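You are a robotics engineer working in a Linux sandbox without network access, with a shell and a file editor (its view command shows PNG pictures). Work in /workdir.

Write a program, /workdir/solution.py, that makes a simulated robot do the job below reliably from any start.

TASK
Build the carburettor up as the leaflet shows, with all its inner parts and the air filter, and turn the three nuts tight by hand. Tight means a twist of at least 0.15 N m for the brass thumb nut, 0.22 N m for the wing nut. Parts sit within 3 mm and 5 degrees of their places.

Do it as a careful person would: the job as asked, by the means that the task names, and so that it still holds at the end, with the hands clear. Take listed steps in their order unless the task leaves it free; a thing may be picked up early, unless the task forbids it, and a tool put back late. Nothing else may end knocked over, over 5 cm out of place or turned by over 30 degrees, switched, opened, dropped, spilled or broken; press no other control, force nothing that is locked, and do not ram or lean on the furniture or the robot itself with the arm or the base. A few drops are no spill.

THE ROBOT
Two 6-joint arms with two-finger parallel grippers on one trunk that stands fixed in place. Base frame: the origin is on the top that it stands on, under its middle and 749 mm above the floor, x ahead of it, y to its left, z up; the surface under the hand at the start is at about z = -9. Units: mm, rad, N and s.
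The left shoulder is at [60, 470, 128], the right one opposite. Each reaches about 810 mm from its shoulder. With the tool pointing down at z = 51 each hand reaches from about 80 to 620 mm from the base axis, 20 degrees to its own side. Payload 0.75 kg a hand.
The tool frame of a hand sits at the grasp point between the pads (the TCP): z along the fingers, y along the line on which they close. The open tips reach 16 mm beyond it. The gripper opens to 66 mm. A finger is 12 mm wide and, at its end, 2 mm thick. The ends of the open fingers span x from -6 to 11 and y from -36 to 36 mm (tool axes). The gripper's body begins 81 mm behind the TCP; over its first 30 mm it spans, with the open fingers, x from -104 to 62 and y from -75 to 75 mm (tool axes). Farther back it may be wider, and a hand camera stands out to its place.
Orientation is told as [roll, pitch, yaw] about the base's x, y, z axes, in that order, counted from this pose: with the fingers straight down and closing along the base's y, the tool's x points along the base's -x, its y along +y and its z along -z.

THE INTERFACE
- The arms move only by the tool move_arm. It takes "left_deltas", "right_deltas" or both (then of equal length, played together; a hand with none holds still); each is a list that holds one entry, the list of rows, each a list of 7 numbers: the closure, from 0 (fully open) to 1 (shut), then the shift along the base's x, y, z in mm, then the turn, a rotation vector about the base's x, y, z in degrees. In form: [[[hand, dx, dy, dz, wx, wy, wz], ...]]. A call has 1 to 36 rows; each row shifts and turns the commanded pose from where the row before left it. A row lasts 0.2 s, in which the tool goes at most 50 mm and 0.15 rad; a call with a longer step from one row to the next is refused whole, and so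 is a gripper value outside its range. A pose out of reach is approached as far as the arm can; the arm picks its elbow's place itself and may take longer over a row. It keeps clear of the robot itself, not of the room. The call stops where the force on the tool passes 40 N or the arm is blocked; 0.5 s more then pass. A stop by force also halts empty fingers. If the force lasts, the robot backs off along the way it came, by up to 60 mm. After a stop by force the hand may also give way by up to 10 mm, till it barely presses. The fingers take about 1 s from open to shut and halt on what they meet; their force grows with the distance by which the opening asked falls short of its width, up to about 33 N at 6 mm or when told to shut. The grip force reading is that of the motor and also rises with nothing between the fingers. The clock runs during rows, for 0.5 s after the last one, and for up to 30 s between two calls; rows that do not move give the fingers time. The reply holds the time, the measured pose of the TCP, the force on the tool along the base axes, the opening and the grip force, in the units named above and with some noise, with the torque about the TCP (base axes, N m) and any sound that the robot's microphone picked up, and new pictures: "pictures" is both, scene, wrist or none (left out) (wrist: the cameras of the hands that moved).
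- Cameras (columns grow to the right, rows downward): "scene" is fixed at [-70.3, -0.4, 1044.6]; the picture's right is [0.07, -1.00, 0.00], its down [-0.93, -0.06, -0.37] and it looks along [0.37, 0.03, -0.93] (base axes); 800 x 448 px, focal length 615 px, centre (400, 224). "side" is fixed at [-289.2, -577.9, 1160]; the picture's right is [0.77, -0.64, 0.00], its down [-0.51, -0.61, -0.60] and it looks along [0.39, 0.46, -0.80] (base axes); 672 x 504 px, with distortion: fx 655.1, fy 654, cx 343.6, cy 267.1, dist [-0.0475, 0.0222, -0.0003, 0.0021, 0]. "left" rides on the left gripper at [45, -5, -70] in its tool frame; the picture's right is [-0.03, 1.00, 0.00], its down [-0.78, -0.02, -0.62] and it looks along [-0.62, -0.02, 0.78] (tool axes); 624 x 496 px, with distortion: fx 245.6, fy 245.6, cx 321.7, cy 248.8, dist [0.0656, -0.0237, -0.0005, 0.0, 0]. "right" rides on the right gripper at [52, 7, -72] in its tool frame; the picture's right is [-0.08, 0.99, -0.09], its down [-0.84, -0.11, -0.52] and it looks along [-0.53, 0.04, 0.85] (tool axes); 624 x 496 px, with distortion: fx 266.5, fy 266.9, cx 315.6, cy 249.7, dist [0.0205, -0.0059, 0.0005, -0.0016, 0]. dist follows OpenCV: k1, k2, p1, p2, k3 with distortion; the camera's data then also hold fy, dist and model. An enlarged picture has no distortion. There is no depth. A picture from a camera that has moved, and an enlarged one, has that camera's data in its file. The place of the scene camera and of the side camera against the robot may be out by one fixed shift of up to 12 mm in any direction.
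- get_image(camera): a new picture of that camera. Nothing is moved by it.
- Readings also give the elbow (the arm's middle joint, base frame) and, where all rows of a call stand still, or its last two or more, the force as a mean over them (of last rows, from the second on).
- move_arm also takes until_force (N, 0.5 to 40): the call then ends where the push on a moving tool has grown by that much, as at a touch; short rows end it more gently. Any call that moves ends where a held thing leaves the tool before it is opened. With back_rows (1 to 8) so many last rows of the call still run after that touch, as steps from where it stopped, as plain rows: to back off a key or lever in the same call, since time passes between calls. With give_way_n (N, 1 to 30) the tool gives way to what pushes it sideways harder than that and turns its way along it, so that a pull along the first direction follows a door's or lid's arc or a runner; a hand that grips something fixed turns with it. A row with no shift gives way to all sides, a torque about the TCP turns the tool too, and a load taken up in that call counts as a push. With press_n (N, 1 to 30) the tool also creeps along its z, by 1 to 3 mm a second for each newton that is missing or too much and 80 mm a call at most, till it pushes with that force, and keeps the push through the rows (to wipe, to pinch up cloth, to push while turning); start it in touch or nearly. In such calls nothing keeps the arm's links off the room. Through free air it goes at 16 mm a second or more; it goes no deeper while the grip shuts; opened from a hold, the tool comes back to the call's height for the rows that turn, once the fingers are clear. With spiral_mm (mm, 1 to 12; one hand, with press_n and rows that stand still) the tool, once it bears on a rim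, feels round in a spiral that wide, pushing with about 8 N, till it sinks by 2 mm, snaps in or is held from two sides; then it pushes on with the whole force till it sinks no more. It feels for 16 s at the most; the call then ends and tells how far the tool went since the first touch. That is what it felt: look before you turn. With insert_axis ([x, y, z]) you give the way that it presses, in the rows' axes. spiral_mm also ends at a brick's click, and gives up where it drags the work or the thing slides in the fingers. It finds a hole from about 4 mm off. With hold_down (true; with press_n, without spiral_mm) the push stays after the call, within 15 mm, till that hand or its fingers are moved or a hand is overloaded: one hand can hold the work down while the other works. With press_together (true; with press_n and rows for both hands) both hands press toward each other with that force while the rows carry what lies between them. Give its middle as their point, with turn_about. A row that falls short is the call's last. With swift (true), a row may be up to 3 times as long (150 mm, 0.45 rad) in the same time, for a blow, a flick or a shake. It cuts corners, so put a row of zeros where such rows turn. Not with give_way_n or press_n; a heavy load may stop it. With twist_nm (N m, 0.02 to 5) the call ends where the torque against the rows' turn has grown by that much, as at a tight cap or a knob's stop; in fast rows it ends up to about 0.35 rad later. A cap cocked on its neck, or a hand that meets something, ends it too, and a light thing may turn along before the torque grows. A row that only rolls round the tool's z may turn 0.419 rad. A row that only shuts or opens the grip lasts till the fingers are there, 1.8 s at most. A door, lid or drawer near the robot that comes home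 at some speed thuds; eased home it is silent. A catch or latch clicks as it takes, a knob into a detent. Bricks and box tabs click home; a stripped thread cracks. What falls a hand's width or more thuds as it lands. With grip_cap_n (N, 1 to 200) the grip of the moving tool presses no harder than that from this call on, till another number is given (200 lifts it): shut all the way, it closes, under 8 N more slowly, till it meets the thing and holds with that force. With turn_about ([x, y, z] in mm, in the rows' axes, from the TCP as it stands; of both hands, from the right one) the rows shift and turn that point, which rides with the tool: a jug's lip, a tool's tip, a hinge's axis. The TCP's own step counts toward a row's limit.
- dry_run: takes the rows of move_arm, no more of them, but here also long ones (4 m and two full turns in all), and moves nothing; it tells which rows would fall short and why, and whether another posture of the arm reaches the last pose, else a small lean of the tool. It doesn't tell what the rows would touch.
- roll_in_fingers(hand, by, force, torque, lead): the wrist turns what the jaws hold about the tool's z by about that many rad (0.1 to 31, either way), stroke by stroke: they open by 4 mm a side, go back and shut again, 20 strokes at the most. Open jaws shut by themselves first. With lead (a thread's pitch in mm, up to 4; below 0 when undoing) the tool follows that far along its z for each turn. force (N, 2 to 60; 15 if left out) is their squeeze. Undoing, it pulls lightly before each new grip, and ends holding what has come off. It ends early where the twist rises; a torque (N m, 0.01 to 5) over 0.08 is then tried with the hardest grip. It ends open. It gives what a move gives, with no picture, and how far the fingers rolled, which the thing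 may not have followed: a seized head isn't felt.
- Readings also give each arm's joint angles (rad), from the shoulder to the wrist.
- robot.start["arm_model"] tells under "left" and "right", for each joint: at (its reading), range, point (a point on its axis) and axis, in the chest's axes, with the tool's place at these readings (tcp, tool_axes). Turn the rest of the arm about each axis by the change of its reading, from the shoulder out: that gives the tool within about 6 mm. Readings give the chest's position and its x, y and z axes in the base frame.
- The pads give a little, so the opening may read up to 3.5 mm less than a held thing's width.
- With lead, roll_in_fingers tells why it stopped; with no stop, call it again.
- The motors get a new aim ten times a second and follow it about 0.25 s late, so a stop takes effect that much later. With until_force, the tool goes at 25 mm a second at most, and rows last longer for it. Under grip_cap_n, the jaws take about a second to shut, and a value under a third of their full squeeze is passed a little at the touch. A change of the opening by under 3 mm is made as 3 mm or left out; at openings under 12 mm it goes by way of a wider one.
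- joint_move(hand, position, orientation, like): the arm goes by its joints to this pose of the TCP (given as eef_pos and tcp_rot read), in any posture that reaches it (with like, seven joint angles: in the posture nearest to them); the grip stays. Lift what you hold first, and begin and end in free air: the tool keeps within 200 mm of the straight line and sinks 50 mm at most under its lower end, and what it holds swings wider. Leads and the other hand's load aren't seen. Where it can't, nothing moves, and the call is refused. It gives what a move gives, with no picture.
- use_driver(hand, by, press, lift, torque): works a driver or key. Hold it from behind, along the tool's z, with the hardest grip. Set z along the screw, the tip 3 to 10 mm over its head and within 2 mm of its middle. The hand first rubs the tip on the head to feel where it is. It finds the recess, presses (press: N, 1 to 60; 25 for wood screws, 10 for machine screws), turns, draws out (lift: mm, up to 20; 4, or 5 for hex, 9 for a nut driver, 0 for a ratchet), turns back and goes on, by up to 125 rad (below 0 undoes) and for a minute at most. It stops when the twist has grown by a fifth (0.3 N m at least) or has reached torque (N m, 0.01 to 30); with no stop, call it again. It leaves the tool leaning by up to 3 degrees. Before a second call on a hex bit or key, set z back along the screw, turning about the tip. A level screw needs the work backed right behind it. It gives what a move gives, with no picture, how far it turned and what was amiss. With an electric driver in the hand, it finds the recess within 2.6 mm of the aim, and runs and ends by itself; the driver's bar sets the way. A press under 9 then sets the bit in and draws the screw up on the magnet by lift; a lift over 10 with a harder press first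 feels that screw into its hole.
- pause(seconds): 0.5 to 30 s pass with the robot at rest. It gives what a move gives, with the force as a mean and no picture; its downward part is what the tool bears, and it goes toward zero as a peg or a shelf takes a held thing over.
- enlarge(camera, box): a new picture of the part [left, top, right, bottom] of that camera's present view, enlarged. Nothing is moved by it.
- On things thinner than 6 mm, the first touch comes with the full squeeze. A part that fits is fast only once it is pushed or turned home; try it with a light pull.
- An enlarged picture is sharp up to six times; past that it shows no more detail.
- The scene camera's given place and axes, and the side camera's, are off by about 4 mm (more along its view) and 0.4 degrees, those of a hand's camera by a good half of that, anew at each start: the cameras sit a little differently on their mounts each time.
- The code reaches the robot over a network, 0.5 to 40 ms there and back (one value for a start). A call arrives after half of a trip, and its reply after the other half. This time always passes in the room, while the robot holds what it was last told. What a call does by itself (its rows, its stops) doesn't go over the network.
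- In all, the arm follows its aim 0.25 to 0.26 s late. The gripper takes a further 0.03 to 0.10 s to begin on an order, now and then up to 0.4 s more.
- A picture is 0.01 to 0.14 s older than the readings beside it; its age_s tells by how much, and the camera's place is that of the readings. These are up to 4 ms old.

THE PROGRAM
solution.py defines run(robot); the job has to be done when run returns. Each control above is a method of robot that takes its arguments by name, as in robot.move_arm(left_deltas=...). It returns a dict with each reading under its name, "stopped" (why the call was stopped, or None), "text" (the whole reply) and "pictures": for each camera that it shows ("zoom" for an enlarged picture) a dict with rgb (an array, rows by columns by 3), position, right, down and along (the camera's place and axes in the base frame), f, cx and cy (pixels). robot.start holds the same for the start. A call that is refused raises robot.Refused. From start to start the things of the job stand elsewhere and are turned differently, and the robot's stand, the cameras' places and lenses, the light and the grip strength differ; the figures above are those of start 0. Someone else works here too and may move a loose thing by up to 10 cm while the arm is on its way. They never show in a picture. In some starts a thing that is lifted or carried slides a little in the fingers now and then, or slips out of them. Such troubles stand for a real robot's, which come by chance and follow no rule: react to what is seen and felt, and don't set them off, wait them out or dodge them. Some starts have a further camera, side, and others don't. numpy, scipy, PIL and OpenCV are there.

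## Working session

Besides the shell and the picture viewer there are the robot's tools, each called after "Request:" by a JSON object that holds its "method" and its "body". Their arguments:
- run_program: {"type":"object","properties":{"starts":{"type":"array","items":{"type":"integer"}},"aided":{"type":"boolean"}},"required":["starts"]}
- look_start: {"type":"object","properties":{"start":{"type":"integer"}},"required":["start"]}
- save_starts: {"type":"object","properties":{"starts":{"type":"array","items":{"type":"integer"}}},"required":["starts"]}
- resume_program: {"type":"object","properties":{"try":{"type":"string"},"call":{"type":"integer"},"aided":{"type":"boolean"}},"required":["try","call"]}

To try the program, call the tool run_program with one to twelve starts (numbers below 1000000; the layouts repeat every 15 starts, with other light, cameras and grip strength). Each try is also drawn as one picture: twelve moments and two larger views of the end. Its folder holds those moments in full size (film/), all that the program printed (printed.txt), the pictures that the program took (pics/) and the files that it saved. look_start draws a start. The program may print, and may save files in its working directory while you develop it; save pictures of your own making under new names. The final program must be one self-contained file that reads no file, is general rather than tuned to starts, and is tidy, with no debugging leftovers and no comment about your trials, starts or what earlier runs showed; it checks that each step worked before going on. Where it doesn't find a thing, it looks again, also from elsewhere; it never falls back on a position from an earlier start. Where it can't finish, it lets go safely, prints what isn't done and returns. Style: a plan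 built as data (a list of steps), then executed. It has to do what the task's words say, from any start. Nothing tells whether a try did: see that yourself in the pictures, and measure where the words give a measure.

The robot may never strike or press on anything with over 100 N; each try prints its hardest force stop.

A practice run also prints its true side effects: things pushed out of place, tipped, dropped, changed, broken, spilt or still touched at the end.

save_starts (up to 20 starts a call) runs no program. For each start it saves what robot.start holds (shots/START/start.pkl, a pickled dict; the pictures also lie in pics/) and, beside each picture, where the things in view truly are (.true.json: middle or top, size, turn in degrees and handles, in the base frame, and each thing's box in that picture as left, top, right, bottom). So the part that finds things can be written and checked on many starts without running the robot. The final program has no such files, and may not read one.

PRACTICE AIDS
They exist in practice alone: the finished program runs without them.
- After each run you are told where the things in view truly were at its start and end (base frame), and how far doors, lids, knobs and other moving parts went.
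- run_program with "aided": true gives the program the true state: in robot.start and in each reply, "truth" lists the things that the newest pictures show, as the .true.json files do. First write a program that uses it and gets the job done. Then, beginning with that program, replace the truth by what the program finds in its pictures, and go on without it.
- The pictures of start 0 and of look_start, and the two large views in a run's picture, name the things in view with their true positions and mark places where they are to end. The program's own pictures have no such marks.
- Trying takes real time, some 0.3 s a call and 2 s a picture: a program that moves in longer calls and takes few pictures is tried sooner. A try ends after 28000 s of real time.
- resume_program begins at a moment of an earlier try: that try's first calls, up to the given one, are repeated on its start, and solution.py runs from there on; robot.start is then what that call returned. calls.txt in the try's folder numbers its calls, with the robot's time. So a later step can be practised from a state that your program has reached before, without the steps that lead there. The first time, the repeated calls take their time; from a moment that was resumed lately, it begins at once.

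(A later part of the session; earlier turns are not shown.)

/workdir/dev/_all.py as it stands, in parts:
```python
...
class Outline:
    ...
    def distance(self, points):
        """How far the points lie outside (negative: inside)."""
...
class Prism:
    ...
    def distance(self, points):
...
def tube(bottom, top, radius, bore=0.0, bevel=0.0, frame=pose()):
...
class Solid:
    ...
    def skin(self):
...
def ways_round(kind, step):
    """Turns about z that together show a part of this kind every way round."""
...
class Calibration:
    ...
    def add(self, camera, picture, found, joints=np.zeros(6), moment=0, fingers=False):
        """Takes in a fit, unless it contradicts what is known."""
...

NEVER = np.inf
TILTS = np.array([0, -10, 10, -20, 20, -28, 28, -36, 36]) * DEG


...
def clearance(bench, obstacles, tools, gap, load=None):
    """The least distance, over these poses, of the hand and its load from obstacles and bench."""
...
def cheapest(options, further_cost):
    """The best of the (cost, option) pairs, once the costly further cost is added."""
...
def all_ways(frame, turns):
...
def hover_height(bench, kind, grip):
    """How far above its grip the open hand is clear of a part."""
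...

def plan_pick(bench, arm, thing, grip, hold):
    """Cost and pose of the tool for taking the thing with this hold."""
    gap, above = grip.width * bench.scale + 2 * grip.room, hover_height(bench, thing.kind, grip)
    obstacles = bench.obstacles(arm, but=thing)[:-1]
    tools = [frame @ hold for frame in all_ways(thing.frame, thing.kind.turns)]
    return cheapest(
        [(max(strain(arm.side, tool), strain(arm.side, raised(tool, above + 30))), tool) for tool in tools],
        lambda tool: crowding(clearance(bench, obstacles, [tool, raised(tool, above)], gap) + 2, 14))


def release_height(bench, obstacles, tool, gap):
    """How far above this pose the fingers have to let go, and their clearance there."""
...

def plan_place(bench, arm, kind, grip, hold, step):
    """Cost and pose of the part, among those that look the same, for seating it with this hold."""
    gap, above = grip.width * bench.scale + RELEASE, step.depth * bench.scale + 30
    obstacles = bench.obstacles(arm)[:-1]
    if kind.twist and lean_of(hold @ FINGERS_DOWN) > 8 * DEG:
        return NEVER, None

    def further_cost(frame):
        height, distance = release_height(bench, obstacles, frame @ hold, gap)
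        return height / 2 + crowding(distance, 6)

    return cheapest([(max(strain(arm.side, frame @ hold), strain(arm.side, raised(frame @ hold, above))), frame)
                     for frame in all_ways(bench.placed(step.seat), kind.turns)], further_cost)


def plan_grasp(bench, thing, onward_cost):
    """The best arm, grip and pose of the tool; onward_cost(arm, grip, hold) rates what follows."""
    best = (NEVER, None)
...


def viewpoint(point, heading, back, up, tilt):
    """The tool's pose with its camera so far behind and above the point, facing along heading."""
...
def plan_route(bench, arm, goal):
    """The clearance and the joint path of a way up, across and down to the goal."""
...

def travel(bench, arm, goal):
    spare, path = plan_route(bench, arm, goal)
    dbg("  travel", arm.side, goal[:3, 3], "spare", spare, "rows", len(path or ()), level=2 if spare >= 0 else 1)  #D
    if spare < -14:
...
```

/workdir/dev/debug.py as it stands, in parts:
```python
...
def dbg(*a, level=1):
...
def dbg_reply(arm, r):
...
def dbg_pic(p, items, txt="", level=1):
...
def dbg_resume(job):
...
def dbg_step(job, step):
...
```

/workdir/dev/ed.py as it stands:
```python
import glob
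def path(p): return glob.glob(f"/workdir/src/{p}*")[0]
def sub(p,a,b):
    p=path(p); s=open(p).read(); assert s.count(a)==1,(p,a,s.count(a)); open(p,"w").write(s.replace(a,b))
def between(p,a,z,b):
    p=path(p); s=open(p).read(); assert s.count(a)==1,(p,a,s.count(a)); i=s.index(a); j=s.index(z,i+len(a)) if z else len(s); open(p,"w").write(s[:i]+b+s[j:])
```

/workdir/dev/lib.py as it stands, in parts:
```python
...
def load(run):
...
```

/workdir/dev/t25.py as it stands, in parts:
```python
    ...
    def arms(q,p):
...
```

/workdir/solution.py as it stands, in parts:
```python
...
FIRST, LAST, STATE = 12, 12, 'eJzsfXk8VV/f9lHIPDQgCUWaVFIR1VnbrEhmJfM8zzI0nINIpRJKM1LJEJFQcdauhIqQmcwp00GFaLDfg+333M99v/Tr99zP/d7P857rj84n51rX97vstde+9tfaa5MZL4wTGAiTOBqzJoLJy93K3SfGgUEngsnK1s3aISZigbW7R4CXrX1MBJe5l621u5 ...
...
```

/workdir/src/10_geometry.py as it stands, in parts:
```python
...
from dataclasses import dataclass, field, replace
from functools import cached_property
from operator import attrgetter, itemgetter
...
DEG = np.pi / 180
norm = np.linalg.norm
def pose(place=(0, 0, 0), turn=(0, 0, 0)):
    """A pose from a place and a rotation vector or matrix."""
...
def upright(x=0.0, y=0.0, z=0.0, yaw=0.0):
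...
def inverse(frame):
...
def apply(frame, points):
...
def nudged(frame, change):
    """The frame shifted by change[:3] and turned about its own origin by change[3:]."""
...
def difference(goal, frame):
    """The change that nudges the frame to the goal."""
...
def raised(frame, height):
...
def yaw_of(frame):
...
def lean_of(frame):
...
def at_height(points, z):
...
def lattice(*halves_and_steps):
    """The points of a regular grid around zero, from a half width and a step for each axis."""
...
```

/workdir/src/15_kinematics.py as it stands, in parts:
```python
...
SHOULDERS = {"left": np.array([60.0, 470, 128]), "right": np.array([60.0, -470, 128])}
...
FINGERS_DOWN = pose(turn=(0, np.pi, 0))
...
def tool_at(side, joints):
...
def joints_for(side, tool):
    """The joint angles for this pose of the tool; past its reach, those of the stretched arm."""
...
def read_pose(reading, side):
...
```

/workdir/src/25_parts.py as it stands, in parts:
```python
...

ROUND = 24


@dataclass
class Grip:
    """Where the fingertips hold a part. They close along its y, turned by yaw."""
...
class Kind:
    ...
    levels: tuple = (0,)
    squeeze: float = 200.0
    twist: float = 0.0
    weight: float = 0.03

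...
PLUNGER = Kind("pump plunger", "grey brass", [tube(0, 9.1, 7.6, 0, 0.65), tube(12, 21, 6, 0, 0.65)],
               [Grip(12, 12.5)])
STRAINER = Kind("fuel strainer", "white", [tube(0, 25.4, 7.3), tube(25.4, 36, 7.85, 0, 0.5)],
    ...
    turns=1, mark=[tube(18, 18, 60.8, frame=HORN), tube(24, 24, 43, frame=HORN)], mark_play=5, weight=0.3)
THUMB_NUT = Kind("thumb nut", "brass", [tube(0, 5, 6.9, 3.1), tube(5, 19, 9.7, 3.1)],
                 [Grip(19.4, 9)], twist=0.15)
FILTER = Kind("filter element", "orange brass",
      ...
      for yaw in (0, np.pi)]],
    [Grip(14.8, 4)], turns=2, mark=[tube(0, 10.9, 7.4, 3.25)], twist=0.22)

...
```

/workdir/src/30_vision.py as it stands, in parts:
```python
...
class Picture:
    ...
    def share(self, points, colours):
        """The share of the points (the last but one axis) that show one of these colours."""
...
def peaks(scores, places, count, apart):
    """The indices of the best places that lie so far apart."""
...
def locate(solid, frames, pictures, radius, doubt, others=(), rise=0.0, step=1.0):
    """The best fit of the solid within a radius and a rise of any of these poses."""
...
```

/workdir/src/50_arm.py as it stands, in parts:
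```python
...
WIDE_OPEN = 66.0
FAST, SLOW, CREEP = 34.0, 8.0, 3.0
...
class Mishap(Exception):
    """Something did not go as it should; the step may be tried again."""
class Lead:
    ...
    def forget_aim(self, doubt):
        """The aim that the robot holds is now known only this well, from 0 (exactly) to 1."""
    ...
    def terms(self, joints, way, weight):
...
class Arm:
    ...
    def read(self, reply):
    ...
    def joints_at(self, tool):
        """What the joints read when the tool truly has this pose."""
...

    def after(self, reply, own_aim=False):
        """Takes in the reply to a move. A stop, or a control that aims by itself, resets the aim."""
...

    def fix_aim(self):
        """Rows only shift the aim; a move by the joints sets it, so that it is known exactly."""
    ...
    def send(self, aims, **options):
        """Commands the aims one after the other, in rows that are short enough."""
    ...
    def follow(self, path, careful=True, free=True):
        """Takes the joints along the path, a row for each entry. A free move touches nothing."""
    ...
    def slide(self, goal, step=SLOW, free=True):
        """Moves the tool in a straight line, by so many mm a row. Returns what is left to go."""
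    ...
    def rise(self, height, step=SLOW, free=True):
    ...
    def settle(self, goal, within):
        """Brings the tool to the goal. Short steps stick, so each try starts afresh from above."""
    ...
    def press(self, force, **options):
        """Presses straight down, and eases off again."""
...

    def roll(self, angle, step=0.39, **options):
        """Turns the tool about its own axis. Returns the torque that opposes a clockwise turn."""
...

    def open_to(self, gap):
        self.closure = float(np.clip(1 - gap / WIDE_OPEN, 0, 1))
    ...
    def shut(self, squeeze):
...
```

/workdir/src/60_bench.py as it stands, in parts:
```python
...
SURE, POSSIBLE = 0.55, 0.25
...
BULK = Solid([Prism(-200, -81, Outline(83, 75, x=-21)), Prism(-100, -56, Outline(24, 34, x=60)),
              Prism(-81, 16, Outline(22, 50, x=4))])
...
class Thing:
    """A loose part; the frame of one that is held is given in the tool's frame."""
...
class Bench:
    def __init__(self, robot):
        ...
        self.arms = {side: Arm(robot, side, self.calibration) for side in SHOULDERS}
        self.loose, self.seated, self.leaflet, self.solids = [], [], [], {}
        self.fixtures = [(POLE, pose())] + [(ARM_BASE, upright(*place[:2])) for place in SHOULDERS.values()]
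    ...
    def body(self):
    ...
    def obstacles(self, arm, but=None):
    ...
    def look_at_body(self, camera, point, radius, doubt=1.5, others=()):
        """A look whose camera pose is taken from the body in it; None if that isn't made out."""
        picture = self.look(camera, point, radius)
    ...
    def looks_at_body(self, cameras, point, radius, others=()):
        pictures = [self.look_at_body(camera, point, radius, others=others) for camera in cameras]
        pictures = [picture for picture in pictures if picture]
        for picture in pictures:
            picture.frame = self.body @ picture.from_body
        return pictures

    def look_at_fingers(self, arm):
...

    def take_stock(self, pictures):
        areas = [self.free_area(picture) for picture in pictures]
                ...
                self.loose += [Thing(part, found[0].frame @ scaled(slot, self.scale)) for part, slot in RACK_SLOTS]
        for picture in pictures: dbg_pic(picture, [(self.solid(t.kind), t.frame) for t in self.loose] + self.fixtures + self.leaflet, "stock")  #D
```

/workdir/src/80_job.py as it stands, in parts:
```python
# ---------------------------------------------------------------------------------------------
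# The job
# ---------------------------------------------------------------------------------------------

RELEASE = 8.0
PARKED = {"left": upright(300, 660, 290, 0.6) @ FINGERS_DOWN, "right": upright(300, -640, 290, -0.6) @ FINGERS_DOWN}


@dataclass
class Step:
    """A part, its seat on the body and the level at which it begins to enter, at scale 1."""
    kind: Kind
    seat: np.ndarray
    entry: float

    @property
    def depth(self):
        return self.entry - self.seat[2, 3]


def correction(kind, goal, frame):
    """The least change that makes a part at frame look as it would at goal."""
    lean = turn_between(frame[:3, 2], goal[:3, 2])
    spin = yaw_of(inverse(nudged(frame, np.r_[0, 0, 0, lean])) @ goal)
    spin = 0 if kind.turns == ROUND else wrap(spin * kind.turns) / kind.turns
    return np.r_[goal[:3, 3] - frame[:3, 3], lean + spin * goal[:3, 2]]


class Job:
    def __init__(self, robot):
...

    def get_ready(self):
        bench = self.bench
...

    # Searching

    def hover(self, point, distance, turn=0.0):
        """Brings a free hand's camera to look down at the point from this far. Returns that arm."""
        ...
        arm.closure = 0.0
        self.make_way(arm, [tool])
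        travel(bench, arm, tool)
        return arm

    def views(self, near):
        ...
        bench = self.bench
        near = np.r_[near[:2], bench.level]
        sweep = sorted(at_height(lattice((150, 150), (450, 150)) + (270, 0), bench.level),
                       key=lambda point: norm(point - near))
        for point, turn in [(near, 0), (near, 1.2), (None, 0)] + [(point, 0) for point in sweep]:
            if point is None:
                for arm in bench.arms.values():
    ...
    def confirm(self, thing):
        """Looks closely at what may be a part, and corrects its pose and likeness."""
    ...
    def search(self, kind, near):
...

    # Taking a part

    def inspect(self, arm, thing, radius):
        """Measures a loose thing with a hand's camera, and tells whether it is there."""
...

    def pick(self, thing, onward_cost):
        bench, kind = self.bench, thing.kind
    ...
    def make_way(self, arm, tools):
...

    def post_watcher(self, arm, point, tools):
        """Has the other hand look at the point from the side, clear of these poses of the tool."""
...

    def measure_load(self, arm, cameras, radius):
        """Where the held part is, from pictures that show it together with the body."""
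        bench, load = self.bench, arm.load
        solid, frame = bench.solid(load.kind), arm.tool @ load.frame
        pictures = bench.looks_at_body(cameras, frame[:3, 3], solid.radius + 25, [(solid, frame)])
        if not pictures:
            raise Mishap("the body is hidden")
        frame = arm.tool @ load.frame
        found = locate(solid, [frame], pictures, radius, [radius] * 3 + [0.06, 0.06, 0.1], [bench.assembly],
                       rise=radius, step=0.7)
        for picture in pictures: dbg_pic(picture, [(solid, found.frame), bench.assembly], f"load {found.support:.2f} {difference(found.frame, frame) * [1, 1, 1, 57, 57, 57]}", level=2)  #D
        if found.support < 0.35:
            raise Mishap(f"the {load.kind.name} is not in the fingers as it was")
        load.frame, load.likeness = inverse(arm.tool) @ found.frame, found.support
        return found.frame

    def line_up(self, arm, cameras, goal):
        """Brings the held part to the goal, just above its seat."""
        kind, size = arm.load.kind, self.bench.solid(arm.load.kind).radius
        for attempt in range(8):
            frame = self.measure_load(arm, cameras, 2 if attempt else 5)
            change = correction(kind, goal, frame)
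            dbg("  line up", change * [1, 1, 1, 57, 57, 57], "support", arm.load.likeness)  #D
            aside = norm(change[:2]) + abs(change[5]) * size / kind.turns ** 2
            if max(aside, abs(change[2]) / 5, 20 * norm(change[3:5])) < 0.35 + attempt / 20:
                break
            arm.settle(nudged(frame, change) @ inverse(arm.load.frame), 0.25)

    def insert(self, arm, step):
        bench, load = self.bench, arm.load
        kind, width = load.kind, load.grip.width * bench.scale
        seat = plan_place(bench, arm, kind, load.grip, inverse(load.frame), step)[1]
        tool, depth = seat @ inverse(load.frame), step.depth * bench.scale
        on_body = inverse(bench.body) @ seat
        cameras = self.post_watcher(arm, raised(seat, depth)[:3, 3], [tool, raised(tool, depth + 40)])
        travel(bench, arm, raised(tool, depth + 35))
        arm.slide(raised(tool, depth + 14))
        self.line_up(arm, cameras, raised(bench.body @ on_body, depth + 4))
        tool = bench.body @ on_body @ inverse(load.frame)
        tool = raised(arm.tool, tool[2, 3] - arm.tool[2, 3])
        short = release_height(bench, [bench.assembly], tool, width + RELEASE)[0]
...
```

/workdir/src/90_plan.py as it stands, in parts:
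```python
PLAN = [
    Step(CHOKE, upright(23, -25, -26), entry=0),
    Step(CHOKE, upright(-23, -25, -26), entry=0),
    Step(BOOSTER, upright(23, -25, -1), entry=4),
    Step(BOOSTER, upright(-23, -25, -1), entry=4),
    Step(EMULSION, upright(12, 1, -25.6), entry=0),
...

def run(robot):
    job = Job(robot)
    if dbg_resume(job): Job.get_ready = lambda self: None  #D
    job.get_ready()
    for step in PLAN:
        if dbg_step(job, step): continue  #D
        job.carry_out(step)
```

View /workdir/v/a.png

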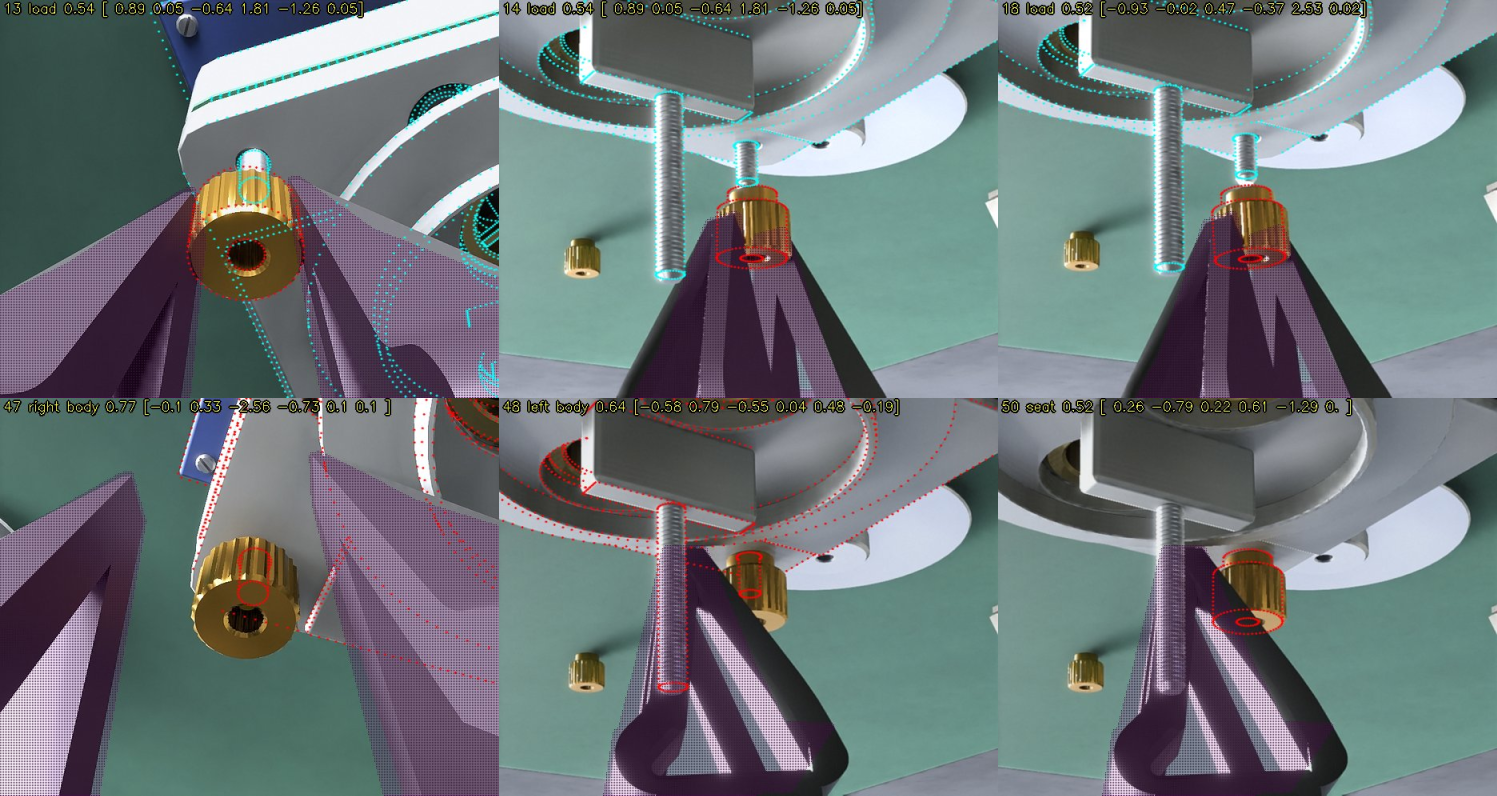

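```bash
cd /workdir && W=200 ./lg 020_start0 2 12 | grep follow | tail -1; python - <<'E'
import json,glob,numpy as np,cv2
np.set_printoptions(precision=0,suppress=True,linewidth=200)
out=[];names=set()
for s in sorted(int(x.split('/')[1]) for x in glob.glob('shots/*')):
    T={}
    for f in glob.glob(f'shots/{s}/pics/*.true.json'):
        d=json.load(open(f))
        for t in (d if isinstance(d,list) else d.get('things',d)): T[t['name'],tuple(t['centre'])]=t; names.add(t['name'])
    g=lambda n:[np.array(t['centre'][:2]) for t in T.values() if n in t['name']]
    P=g('plunger'); o=''
    if P: o=str(sorted(round(np.linalg.norm(x-P[0])) for x in g('spring')))+str(sorted(round(np.linalg.norm(x-P[0])) for x in g('emuls')))
    out.append(f"{s}:{o}"+''.join(f" {t['name'][-6:]}{t['tilt']}" for t in T.values() if t.get('tilt',0)>3 and 'leaf' not in t['name']))
print(' | '.join(out).replace(', ',',')); print(names)
ims=[cv2.resize(cv2.imread(f)[230:][::-1,::-1],None,fx=.8,fy=.8,interpolation=cv2.INTER_AREA) for f in sorted(glob.glob('runs/007*/p002*'))]
cv2.imwrite('v/a.png',np.vstack([np.hstack(ims[k:k+3]) for k in range(0,12,3)]))
E
```

```text
125|   follow r 8 miss [ 1.28 0.89 13. ] q [ 1.18 20.46 9.04 0.52 1.07 6.53] way [ 0. 1. -1. 0. 1. -1.] aim [0. 0. 0. 0. 0. 0.]
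0:[37][75,112] | 1:[35][70,104] | 2:[37][73,108] | 3:[36][73,107] | 4:[36][73,107] gasket8 | 5:[35][72,105] | 6:[35][71,104] | 7:[36][72,105] | 8:[36][72,106] | 9:[37][75,110] | 10:[37][74,109] | 11:[37][74,109] | 12:[36][72,106] | 13:[37][74,109] | 14:[37][74,109] | 15:[37][75,112] | 16:[35][70,104] | 17:[37][73,108] | 18:[36][73,107] | 19:[36][73,107] gasket8 | 20:[35][72,105] | 21:[35][71,104] | 22:[36][72,105] | 23:[36][72,106] | 24:[37][75,110] | 25:[37][74,109] | 26:[37][74,109] | 27:[36][72,106] | 28:[37][74,109] | 29:[37][74,109] | 31:[35][70,104] | 34:[36][73,107] gasket8 | 39:[37][75,110] | 44:[37][74,109] | 59:[37][74,109]
{'filter element', 'booster venturi', 'fuel strainer', 'grey choke tube', 'brass emulsion tube', 'pump plunger', 'top cover', 'brass float', 'green gasket', 'filter lid', 'brass thumb nut', 'pump spring'}
```

View /workdir/v/a.png

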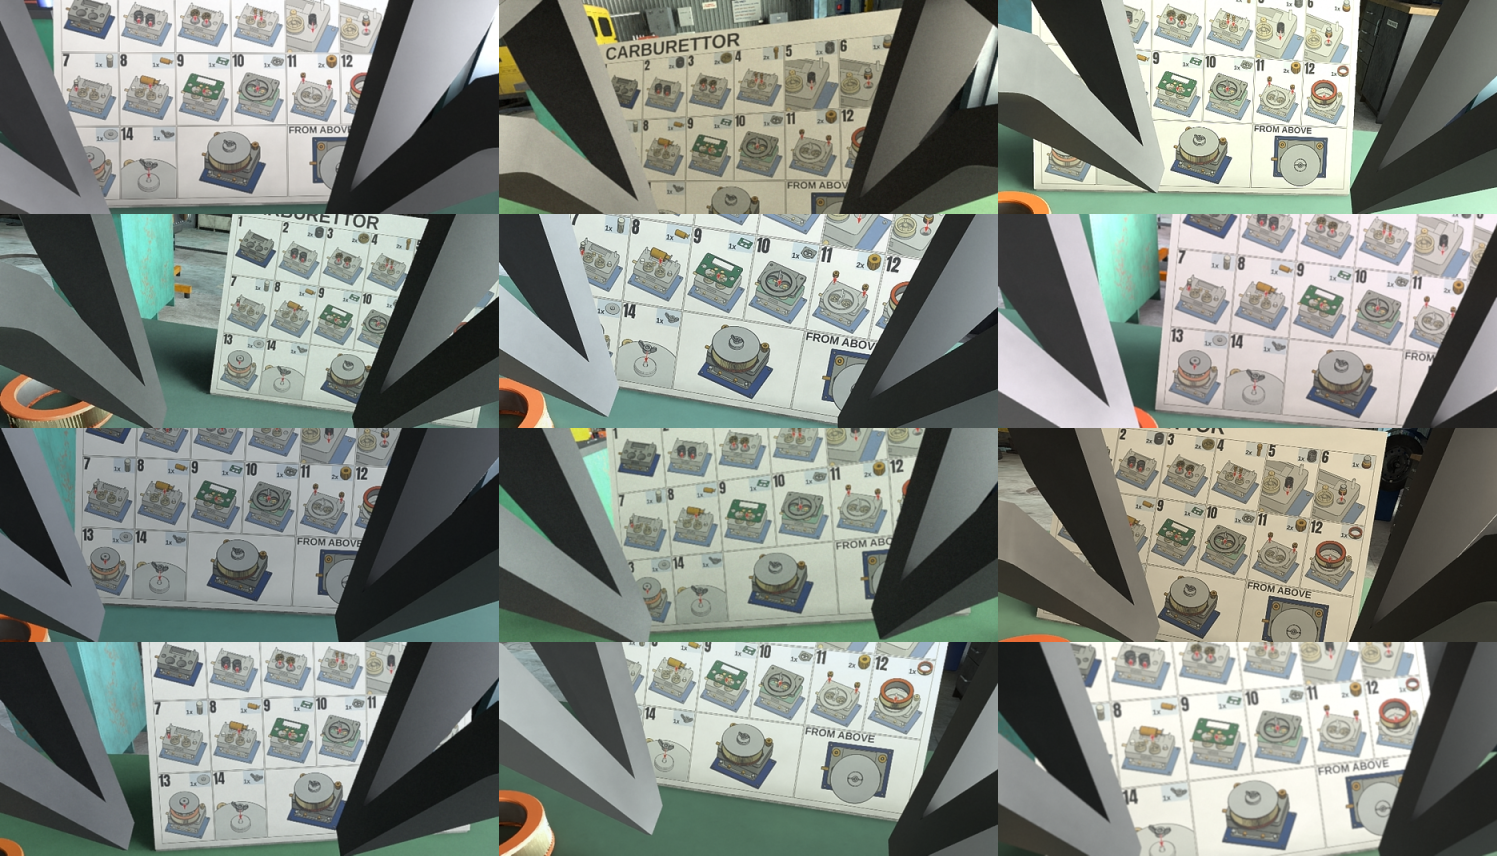

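```bash
cd /workdir && PYTHONPATH=dev python - <<'E'
from ed import *
between('50',"    def after(self","    def fix_aim",'''    def after(self, reply, pressed=False):
        """Takes in the reply to a move. After a stop or a press the robot has an aim of its own."""
        self.read(reply)
        self.moment += 1
        dbg_reply(self, reply)  #D
        if pressed or reply["stopped"]:
            self.lead.forget_aim(1.0)
            self.aim, self.way = read_pose(reply, self.side) if pressed else self.easy_aim(), np.zeros(6)
        return reply

    def easy_aim(self):
        """The aim under which the arm stays where it is and pushes on nothing."""
        return tool_at(self.side, self.joints + self.lead.terms(self.joints, np.zeros(6), 0) @ self.lead.state)

''')
between('50',"    def roll(self","    def open_to(",'''    def relax(self):
        self.way = np.zeros(6)
        self.send([self.easy_aim()])

    def roll(self, angle, step=0.39, **options):
        """Turns the tool about its own axis. Returns the torque that opposes a clockwise turn."""
        turns = np.linspace(0, angle, int(abs(angle) / step) + 2)[1:]
        reply = self.send([self.aim @ upright(yaw=turn) for turn in turns], **options)
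        self.way[5] = 0
        return -self.tool[:3, 2] @ reply[self.side + "_ft_torque"]

    def holds(self, width):
        return width - 4.5 < self.gap < width + 2.5

''')
sub('25',"tube(5, 19, 9.7, 3.1)],\n                 [Grip(19.4, 9)]","tube(5, 19, 9.85, 3.1)],\n                 [Grip(19.4, 6)]")
sub('25',"[Grip(12, 12.5)])","[Grip(12, 12.5)], push=13)")
sub('25',"    twist: float = 0.0\n","    push: float = 0.0\n    twist: float = 0.0\n")
sub('25',"squeeze: float = 200.0","squeeze: float = FIRM")
sub('25',"ROUND = 24\n","ROUND = 24\nFIRM = 200.0\n")
sub('25',"[Grip(14.8, 4)]","[Grip(14.8, 3)]")
sub('60',"self.loose, self.seated, self.leaflet, self.solids = [], [], [], {}","self.loose, self.seated, self.leaflet, self.bare_spots, self.solids = [], [], [], [], {}")
sub('60','''        for picture in pictures: dbg_pic(picture, [(self.solid(t.kind)''','''        spots = at_height(lattice((180, 15), (300, 15)) + (280, 0), self.level)
        discs = spots[:, None] + at_height(lattice((25, 5), (25, 5)), 0)
        self.bare_spots = spots[np.any([picture.share(discs, "green") > 0.95 for picture in pictures], axis=0)]
        self.bare_spots = self.free_spots(25)
        dbg("bare", len(self.bare_spots))  #D
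        for picture in pictures: dbg_pic(picture, [(self.solid(t.kind)''')
sub('60','''    def take_stock(self''','''    def free_spots(self, radius):
        """Bare points of the bench with nothing within the radius."""
        things = [(self.solid(one.kind), one.frame) for one in self.loose] + self.fixtures + [self.assembly]
        distances = [solid.distance(frame, self.bare_spots) for solid, frame in things + self.leaflet]
        return self.bare_spots[np.min(distances, axis=0) > radius]

    def take_stock(self''')
between('70','''def plan_grasp(''','''def viewpoint(''','''def plan_grasp(bench, thing, onward):
    """Cost and the best arm, grip and pose of the tool; onward(arm, grip, hold) plans what follows."""
    best = (NEVER, None)
    for cost, grip, hold in sorted(holds(thing.kind, bench.scale), key=itemgetter(0)):
        for arm in bench.arms.values():
            picking, tool = plan_pick(bench, thing, arm, grip, hold) if cost < best[0] else (NEVER, None)
            if cost + picking < best[0]:
                best = min(best, (cost + picking + onward(arm, grip, hold)[0], (arm, grip, tool)), key=itemgetter(0))
    dbg("  plan", thing.kind.name, best[0], *((best[1][0].side, joints_for(best[1][0].side, best[1][2]), "tilt", lean_of(best[1][2] @ FINGERS_DOWN) / DEG) if best[1] else ()))  #D
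    return best


def stopovers(bench, step):
    """Where to set a part down for a better grip, each with the cost of going on from there."""
    solid = bench.solid(step.kind)
    spots = bench.free_spots(solid.radius + 18)
    nearness = 1 / np.max([norm(spots - place, axis=1) for place in SHOULDERS.values()], axis=0)
    things = [Thing(step.kind, pose(spots[k], bench.body[:3, :3])) for k in peaks(nearness, spots, 10, 55)]
    return [(plan_grasp(bench, thing, partial(plan_place, bench, step))[0], thing) for thing in things]


def plan_stopover(bench, places, arm, grip, hold):
    """Cost and pose of the tool for setting a part down at the best of these places."""
    cost, thing = cheapest(places, lambda one: plan_pick(bench, one, arm, grip, hold)[0])
    return cost, thing and plan_pick(bench, thing, arm, grip, hold)[1]


''')
sub('70',"def plan_pick(bench, arm, thing, grip, hold):","def plan_pick(bench, thing, arm, grip, hold):")
sub('70',"def plan_place(bench, arm, kind, grip, hold, step):","def plan_place(bench, step, arm, grip, hold):")
sub('70','''    obstacles = bench.obstacles(arm)[:-1]
    if kind.twist and lean_of(hold @ FINGERS_DOWN) > 8 * DEG:''','''    kind, obstacles = step.kind, bench.obstacles(arm)[:-1]
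    if kind.twist and lean_of(hold @ FINGERS_DOWN) > 8 * DEG:''')
sub('70','''def travel(bench, arm, goal):
    spare, path = plan_route(bench, arm, goal)
''','''def travel(bench, arm, goal, route=None):
    spare, path = route or plan_route(bench, arm, goal)
''')
sub('70',"NEVER = np.inf\n","NEVER = np.inf\nRELEASE = 8.0\n")
sub('10',"import cached_property","import cached_property, partial")

s=open('/workdir/src/80_job.py').read()
def part(a,b): return s[s.index(a):s.index(b)]
open('/workdir/src/75_scout.py','w').write('''# ---------------------------------------------------------------------------------------------
# Scouting: moving the hands about to find the body and the parts
# ---------------------------------------------------------------------------------------------

PARKED = {"left": upright(300, 660, 290, 0.6) @ FINGERS_DOWN, "right": upright(300, -640, 290, -0.6) @ FINGERS_DOWN}
CALIBRATION_VIEWS = [(0, 130, 200, 0.3), (0, 45, 190, 0), (1.3, 45, 180, 0), (-1.3, 45, 180, 0), (0.7, 130, 150, 0.45)]


class Scout:
    def __init__(self, robot):
        self.robot, self.bench = robot, Bench(robot)

    def park(self, arm):
        if norm(difference(PARKED[arm.side], arm.tool)) > 40:
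            travel(self.bench, arm, PARKED[arm.side])

    def go(self, arm, goal, *later):
        """Takes an arm to the goal. The other one makes way for that, and for these later poses."""
        bench, other = self.bench, self.bench.other(arm)
        route = plan_route(bench, arm, goal)
        tools = [raised(tool, 30) for tool in (goal, *later)]
        if route[0] < 0 or clearance(bench, [(BULK, other.tool)], tools, WIDE_OPEN, arm.load) < 30:
            self.park(other)
            route = None
        travel(bench, arm, goal, route)

'''+part("    def get_ready(","    # Searching")+part("    def hover(","    # Taking a part").replace('''        self.make_way(arm, [tool])
        travel(bench, arm, tool)
''','''        self.go(arm, tool)
''')+"\n")
open('/workdir/src/80_job.py','w').write('''# ---------------------------------------------------------------------------------------------
# The job: taking each part and seating it
# ---------------------------------------------------------------------------------------------

TRIES = 6
THREAD_START = 4.3
WRIST_END = 2.7


'''+part("@dataclass\nclass Step","class Job:")+'''class Job(Scout):
    def __init__(self, robot):
        super().__init__(robot)
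        self.last_seen = None

    def width(self, grip):
        return grip.width * self.bench.scale

    # Taking a part

    def find(self, kind):
        """A loose part of this kind: the one that went astray, else the one that is best known."""
        bench = self.bench
        near, self.last_seen = self.last_seen, None
        known = sorted((one for one in bench.loose if one.kind is kind), key=attrgetter("likeness"))
        while near is None and known:
            thing = known.pop()
            if thing.likeness > SURE or self.confirm(thing):
                return thing
            bench.loose.remove(thing)
        return self.search(kind, near)

'''+part("    def inspect(","    def pick(")+'''    def pick(self, thing, arm, grip, tool):
        bench, kind = self.bench, thing.kind
        width, above = self.width(grip), hover_height(bench, kind, grip)
        arm.closure = max(0.0, 1 - (width + 30) / WIDE_OPEN)
        self.go(arm, raised(tool, above + 25), tool)
        for radius, height in (12, above - 8), (3, 0):
            before = thing.frame
            if not self.inspect(arm, thing, radius):
                bench.loose.remove(thing)
                self.last_seen = before[:3, 3]
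                raise Mishap(f"the {kind.name} is not where it was")
            tool = nudged(before, correction(kind, thing.frame, before)) @ inverse(before) @ tool
            if height:
                arm.settle(raised(tool, height), 1.5)
        arm.open_to(width + 2 * grip.room)
        arm.settle(tool, 0.5)
        dbg("  at grip", arm.side, apply(inverse(arm.tool), tool[:3, 3]), level=2)  #D
        bench.loose.remove(thing)
        arm.load = Thing(kind, inverse(arm.tool) @ thing.frame, grip=grip)
        arm.shut(kind.squeeze)
        dbg("  shut", arm.gap, "of", width)  #D
        if not arm.holds(width):
            raise Mishap(f"the fingers missed the {kind.name}")
        arm.rise(25)

    def put_down(self, arm, places):
        """Stands the held part on the bench."""
        bench, load = self.bench, arm.load
        tool = plan_stopover(bench, places, arm, load.grip, inverse(load.frame))[1]
        if tool is None:
            raise Mishap(f"there is no place to put the {load.kind.name} down")
        dbg("  put down at", tool[:3, 3])  #D
        self.go(arm, raised(tool, 40), tool)
        arm.slide(raised(tool, 12))
        arm.slide(raised(tool, -3), CREEP, free=False)
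        frame = arm.tool @ load.frame
        bench.loose.append(Thing(load.kind, upright(*frame[:2, 3], bench.level, yaw_of(frame)), likeness=2))
        self.let_go(arm)

    def let_go(self, arm):
        load, arm.load = arm.load, None
        arm.relax()
        arm.open_to(self.width(load.grip) + RELEASE)
        arm.rise(hover_height(self.bench, load.kind, load.grip))
        arm.open_to(WIDE_OPEN)

    def fetch(self, step):
        """Gets the step's part into a hand that can seat it, if need be by way of the bench."""
        bench, seating = self.bench, partial(plan_place, self.bench, step)
        for _ in range(3):
            arm = next((one for one in bench.arms.values() if one.load), None)
            if not arm:
                thing = self.find(step.kind)
                plan = (plan_grasp(bench, thing, seating)[1]
                        or plan_grasp(bench, thing, partial(plan_stopover, bench, stopovers(bench, step)))[1])
                if not plan:
                    break
                arm = plan[0]
                self.pick(thing, *plan)
            if arm.load.likeness and seating(arm, arm.load.grip, inverse(arm.load.frame))[0] < NEVER:
                return arm
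            self.put_down(arm, stopovers(bench, step))
        raise Mishap(f"no hand can bring the {step.kind.name} to its seat")

    # Seating a part

'''+part("    def post_watcher(","    def measure_load(")+'''    def measure_load(self, arm, cameras, radius):
        """Where the held part is, from pictures that show it together with the body."""
        bench, load = self.bench, arm.load
        solid, frame = bench.solid(load.kind), arm.tool @ load.frame
        if not arm.holds(self.width(load.grip)):
            raise Mishap(f"the {load.kind.name} has left the fingers")
        pictures = bench.looks_at_body(cameras, frame[:3, 3], solid.radius + 25, [(solid, frame)])
        frame = arm.tool @ load.frame
        found = locate(solid, [frame], pictures, radius, [radius] * 3 + [0.015 * radius] * 2 + [0.1],
                       [bench.assembly], rise=radius, step=0.7)
        if found.support < 0.45:
            swung = [arm.tool @ pose((3, 0, 12), (0, angle, 0)) @ pose((-3, 0, -12)) @ load.frame
                     for angle, in lattice((0.4, 0.1))]
            found = max(found, locate(solid, swung, pictures, 10, [10] * 3 + [0.1] * 3, [bench.assembly], rise=12),
                        key=attrgetter("support"))
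        for picture in pictures: dbg_pic(picture, [(solid, found.frame), bench.assembly], f"load {found.support:.2f} {difference(found.frame, frame) * [1, 1, 1, 57, 57, 57]}", level=2)  #D
        if found.support < 0.33:
            load.likeness = 0
            raise Mishap(f"the {load.kind.name} is not in the fingers as it was")
        load.frame, load.likeness = inverse(arm.tool) @ found.frame, found.support
        return found.frame

    def line_up(self, arm, cameras, step):
        """Brings the held part just above its seat. Small corrections are damped more each time."""
        bench, kind = self.bench, step.kind
        for attempt in range(8):
            frame = self.measure_load(arm, cameras, 2 if attempt else 5)
            change = correction(kind, raised(bench.placed(step.seat), step.depth * bench.scale + 4), frame)
            dbg("  line up", change * [1, 1, 1, 57, 57, 57], "support", arm.load.likeness)  #D
            aside = norm(change[:2]) + abs(change[5]) * bench.solid(kind).radius / kind.turns ** 2
            error = max(aside, abs(change[2]) / 5, 15 * norm(change[3:5]))
            gain = 1 if error > 2 else 1 / (1 + 0.4 * attempt)
            if gain * error < 0.3:
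                break
            arm.settle(nudged(frame, gain * change) @ inverse(arm.load.frame), 0.25)

    def lower(self, arm, cameras, step):
        """Lowers the lined-up part as far as the fingers can follow. Tells whether it went in."""
        bench, load, kind = self.bench, arm.load, step.kind
        depth = step.depth * bench.scale

        def height_of(frame):
            return frame[2, 3] - bench.placed(step.seat)[2, 3]

        tool = raised(arm.tool, -height_of(arm.tool @ load.frame))
        end = release_height(bench, [bench.assembly], tool, self.width(load.grip) + RELEASE)[0]
        enough = min(depth if kind.twist else end + 3, depth - 2.3)
        for height in sorted({max(end, depth - 8), end}, reverse=True):
            left = arm.slide(raised(tool, height), CREEP, free=False)
            dbg("  down to", height, "left", left * [1, 1, 1, 57, 57, 57])  #D
            if left[2] < -4:
                break
        height = height_of(self.measure_load(arm, cameras, 4))
        dbg("  height", height, "enough", enough, load.likeness)  #D
        if kind.push or height > enough and kind.squeeze == FIRM:
            arm.press(kind.push or 8, spiral_mm=1.5)
            height = height_of(self.measure_load(arm, cameras, 4))
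            dbg("  height after press", height, load.likeness)  #D
        if height > enough:
            arm.rise(depth + 6 - height, CREEP, free=False)
        return height <= enough

    def insert(self, arm, step):
        """Brings the held part into its seat. Returns the cameras that look on."""
        bench, load = self.bench, arm.load
        seat = plan_place(bench, step, arm, load.grip, inverse(load.frame))[1]
        tool, depth = seat @ inverse(load.frame), step.depth * bench.scale
        tools = all_ways(tool, 8 if step.kind.twist else 1) + [raised(tool, depth + 40)]
        self.go(arm, raised(tool, depth + 35), *tools)
        cameras = self.post_watcher(arm, raised(seat, depth)[:3, 3], tools)
        arm.slide(raised(tool, depth + 16))
        for _ in range(4):
            self.line_up(arm, cameras, step)
            if self.lower(arm, cameras, step):
                return cameras
        load.likeness = 0
        raise Mishap(f"the {step.kind.name} does not go in")

    def measure_seat(self, cameras, step, frames):
        """The part near these poses over its seat, and how it is off that seat."""
        bench, solid, seat = self.bench, self.bench.solid(step.kind), self.bench.placed(step.seat)
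        pictures = bench.looks_at_body(cameras, raised(seat, step.depth)[:3, 3], solid.radius + 25, [(solid, seat)])
        found = locate(solid, frames, pictures, 1, [1, 1, 5, 0.03, 0.03, 0.1], [bench.assembly])
        off = correction(step.kind, found.frame, bench.placed(step.seat))
        for picture in pictures: dbg_pic(picture, [(solid, found.frame)], f"seat {found.support:.2f} {off * [1, 1, 1, 57, 57, 57]}", level=1 + (picture is not pictures[0]))  #D
        return found, off

    def check_seat(self, cameras, step):
        """Raises a Mishap unless the part sits. One whose seat is sunk must be gone from sight."""
        bench, kind, seat = self.bench, step.kind, self.bench.placed(step.seat)
        sunk = step.depth * bench.scale - bench.solid(kind).skin[:, 2].max()
        turns = ways_round(kind, 0.25) if kind.twist or kind.turns > 2 else [pose()]
        heights = np.arange(sunk + 3 if sunk > 3 else -2, step.depth + 2, 2)
        found, off = self.measure_seat(cameras, step, [raised(seat, z) @ turn for z in heights for turn in turns])
        if found.support < (0.55 if sunk > 3 else 0.38):
            if sunk <= 3:
                self.last_seen = seat[:3, 3]
                raise Mishap(f"the {kind.name} is not at its seat")
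        elif off[2] > 2.6 or norm(off[3:5]) > 6 * DEG:
            bench.loose.append(Thing(kind, found.frame, likeness=2))
            raise Mishap(f"the {kind.name} has not gone home")

    # Turning a nut

    def stroke(self, arm, twist):
        """Turns the held nut as far as the wrist goes. Tells whether it took the twist."""
        torque = arm.roll(WRIST_END - arm.joints[5], 0.2, twist_nm=0.12)
        start = arm.tool
        dbg("  stroke", apply(inverse(self.bench.body), apply(arm.tool, (0, 0, 16))), arm.joints[5], arm.gap, "%.3f" % torque)  #D
        for _ in range(14):
            if arm.joints[5] > WRIST_END - 0.05 or norm(difference(arm.tool, start)[:2]) > 2:
                break
            torque = max(torque, arm.roll(0.06))
            dbg("    twist %.3f" % torque, arm.joints[5], difference(arm.tool, start)[:3], arm.gap)  #D
            if torque > twist + 0.09:
                break
        return torque > twist + 0.05

    def regrip(self, arm, cameras, step):
        """Lets the nut go, winds the wrist back and takes the nut again. Returns its height."""
        bench, load, kind = self.bench, arm.load, step.kind
        nut, seat = arm.tool @ load.frame, bench.placed(step.seat)
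        arm.relax()
        arm.open_to(2 * bench.solid(kind).skin[:, 0].max() + 11)
        arm.roll(-WRIST_END - arm.joints[5])
        nut = upright(*seat[:2, 3], np.clip(nut[2, 3], seat[2, 3], seat[2, 3] + step.depth), yaw_of(nut))
        frames = [raised(nut, z) @ turn for z in (-3, -1.5, 0, 1.5, 3) for turn in ways_round(kind, 0.25)]
        found, off = self.measure_seat(cameras, step, frames)
        if found.support > 0.38:
            nut = upright(*seat[:2, 3], max(found.frame[2, 3], seat[2, 3]), yaw_of(found.frame))
        tools = [way @ next(holds(kind, bench.scale))[2] for way in all_ways(nut, kind.turns)]
        tool = min(tools, key=lambda one: (joints_for(arm.side, one)[5] + WRIST_END) % (2 * np.pi))
        arm.roll(arm.joints_at(tool)[5] - arm.joints[5])
        arm.settle(tool, 0.6)
        load.frame = inverse(arm.tool) @ nut
        arm.shut(FIRM)
        if not arm.holds(self.width(load.grip)):
            raise Mishap(f"the fingers missed the {kind.name}")
        return nut[2, 3] - seat[2, 3]

    def tighten(self, arm, cameras, step):
        """Runs the nut down its stud and turns it tight. One that binds early is first backed off."""
        height = step.depth - THREAD_START
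        for _ in range(30):
            if self.stroke(arm, step.kind.twist):
                if height < 3:
                    return
                arm.roll(-WRIST_END - arm.joints[5], 0.2)
            height = self.regrip(arm, cameras, step)
        raise Mishap(f"the {step.kind.name} does not get tight")

    # The steps

    def recover(self):
        """After a mishap: notes a part that has left the fingers, and frees that hand."""
        reply = self.robot.pause(seconds=1.5)
        for arm in self.bench.arms.values():
            arm.read(reply)
            if arm.load and not arm.holds(self.width(arm.load.grip)):
                self.last_seen = (arm.tool @ arm.load.frame)[:3, 3]
                dbg("  lost at", self.last_seen, arm.gap)  #D
                with suppress(Mishap):
                    self.let_go(arm)

    def carry_out(self, step):
        """Tells whether the step could be done."""
        for _ in range(TRIES):
            try:
                arm = self.fetch(step)
                cameras = self.insert(arm, step)
                if step.kind.twist:
                    self.tighten(arm, cameras, step)
                self.let_go(arm)
                self.check_seat(cameras, step)
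                self.bench.seated.append((step.kind, step.seat))
                return True
            except Mishap as mishap:
                print(f"Trouble: {mishap}.")
                dbg("MISHAP", mishap)  #D
                self.recover()
        return False

    def clear_hands(self):
        """Stands a part that is still held on the bench, and takes both hands away."""
        bench = self.bench
        for arm in sorted(bench.arms.values(), key=lambda one: not one.load):
            with suppress(Mishap):
                if arm.load:
                    spots = bench.free_spots(bench.solid(arm.load.kind).radius + 10)
                    self.put_down(arm, [(norm(spot - arm.tool[:3, 3]), Thing(arm.load.kind, pose(spot, bench.body[:3, :3])))
                                        for spot in spots])
                self.park(arm)


''')
between('90',"def run(robot):",None,'''def run(robot):
    job, steps = Job(robot), list(PLAN)
    if dbg_resume(job): Job.get_ready = lambda self: None  #D
    steps = steps[FIRST:]  #D
    try:
        job.get_ready()
        while steps:
            if dbg_step(job, steps[0]): return  #D
            if not job.carry_out(steps[0]):
                break
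            steps.pop(0)
        job.clear_hands()
    except Mishap as mishap:
        print(f"Trouble: {mishap}.")
    print("Not done: " + ", ".join(step.kind.name for step in steps) + "." if steps else "The carburettor is built up.")
    dbg("RESULT", len(steps), "left")  #D
''')
sub('75','''        near = np.r_[near[:2], bench.level]
        sweep = sorted(at_height(lattice((150, 150), (450, 150)) + (270, 0), bench.level),
                       key=lambda point: norm(point - near))
        for point, turn in [(near, 0), (near, 1.2), (None, 0)] + [(point, 0) for point in sweep]:
''','''        first = [] if near is None else [(np.r_[near[:2], bench.level], turn) for turn in (0, 1.2)]
        sweep = sorted(at_height(lattice((150, 150), (450, 150)) + (270, 0), bench.level),
                       key=lambda point: point[1] if near is None else norm(point - near))
        for point, turn in first + [(None, 0)] + [(point, 0) for point in sweep]:
''')
sub('60','''        pictures = [self.look_at_body(camera, point, radius, others=others) for camera in cameras]
        pictures = [picture for picture in pictures if picture]
        for picture in pictures:
            picture.frame = self.body @ picture.from_body
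        return pictures
''','''        """Looks that are placed by the body in them; if none shows it, they keep their own poses."""
        pictures = [self.look_at_body(camera, point, radius, others=others) for camera in cameras]
        placed = [picture for picture in pictures if picture.from_body is not None]
        for picture in placed:
            picture.frame = self.body @ picture.from_body
        return placed or pictures
''')
sub('60','''        if found.support < 0.35:
            return None
''','''        if found.support < 0.35:
            return picture
''')
sub('60',"""A look whose camera pose is taken from the body in it; None if that isn't made out.""","""A look in which the body is measured, for the calibration and for the camera's pose.""")
E
grep -n "sunk" src/80_job.py | head -3; ./build.py 13 16 020_start0
```

```text
241:        """Raises a Mishap unless the part sits. One whose seat is sunk must be gone from sight."""
243:        sunk = step.depth * bench.scale - bench.solid(kind).skin[:, 2].max()
245:        heights = np.arange(sunk + 3 if sunk > 3 else -2, step.depth + 2, 2)
resume at call 661
2100 lines
```

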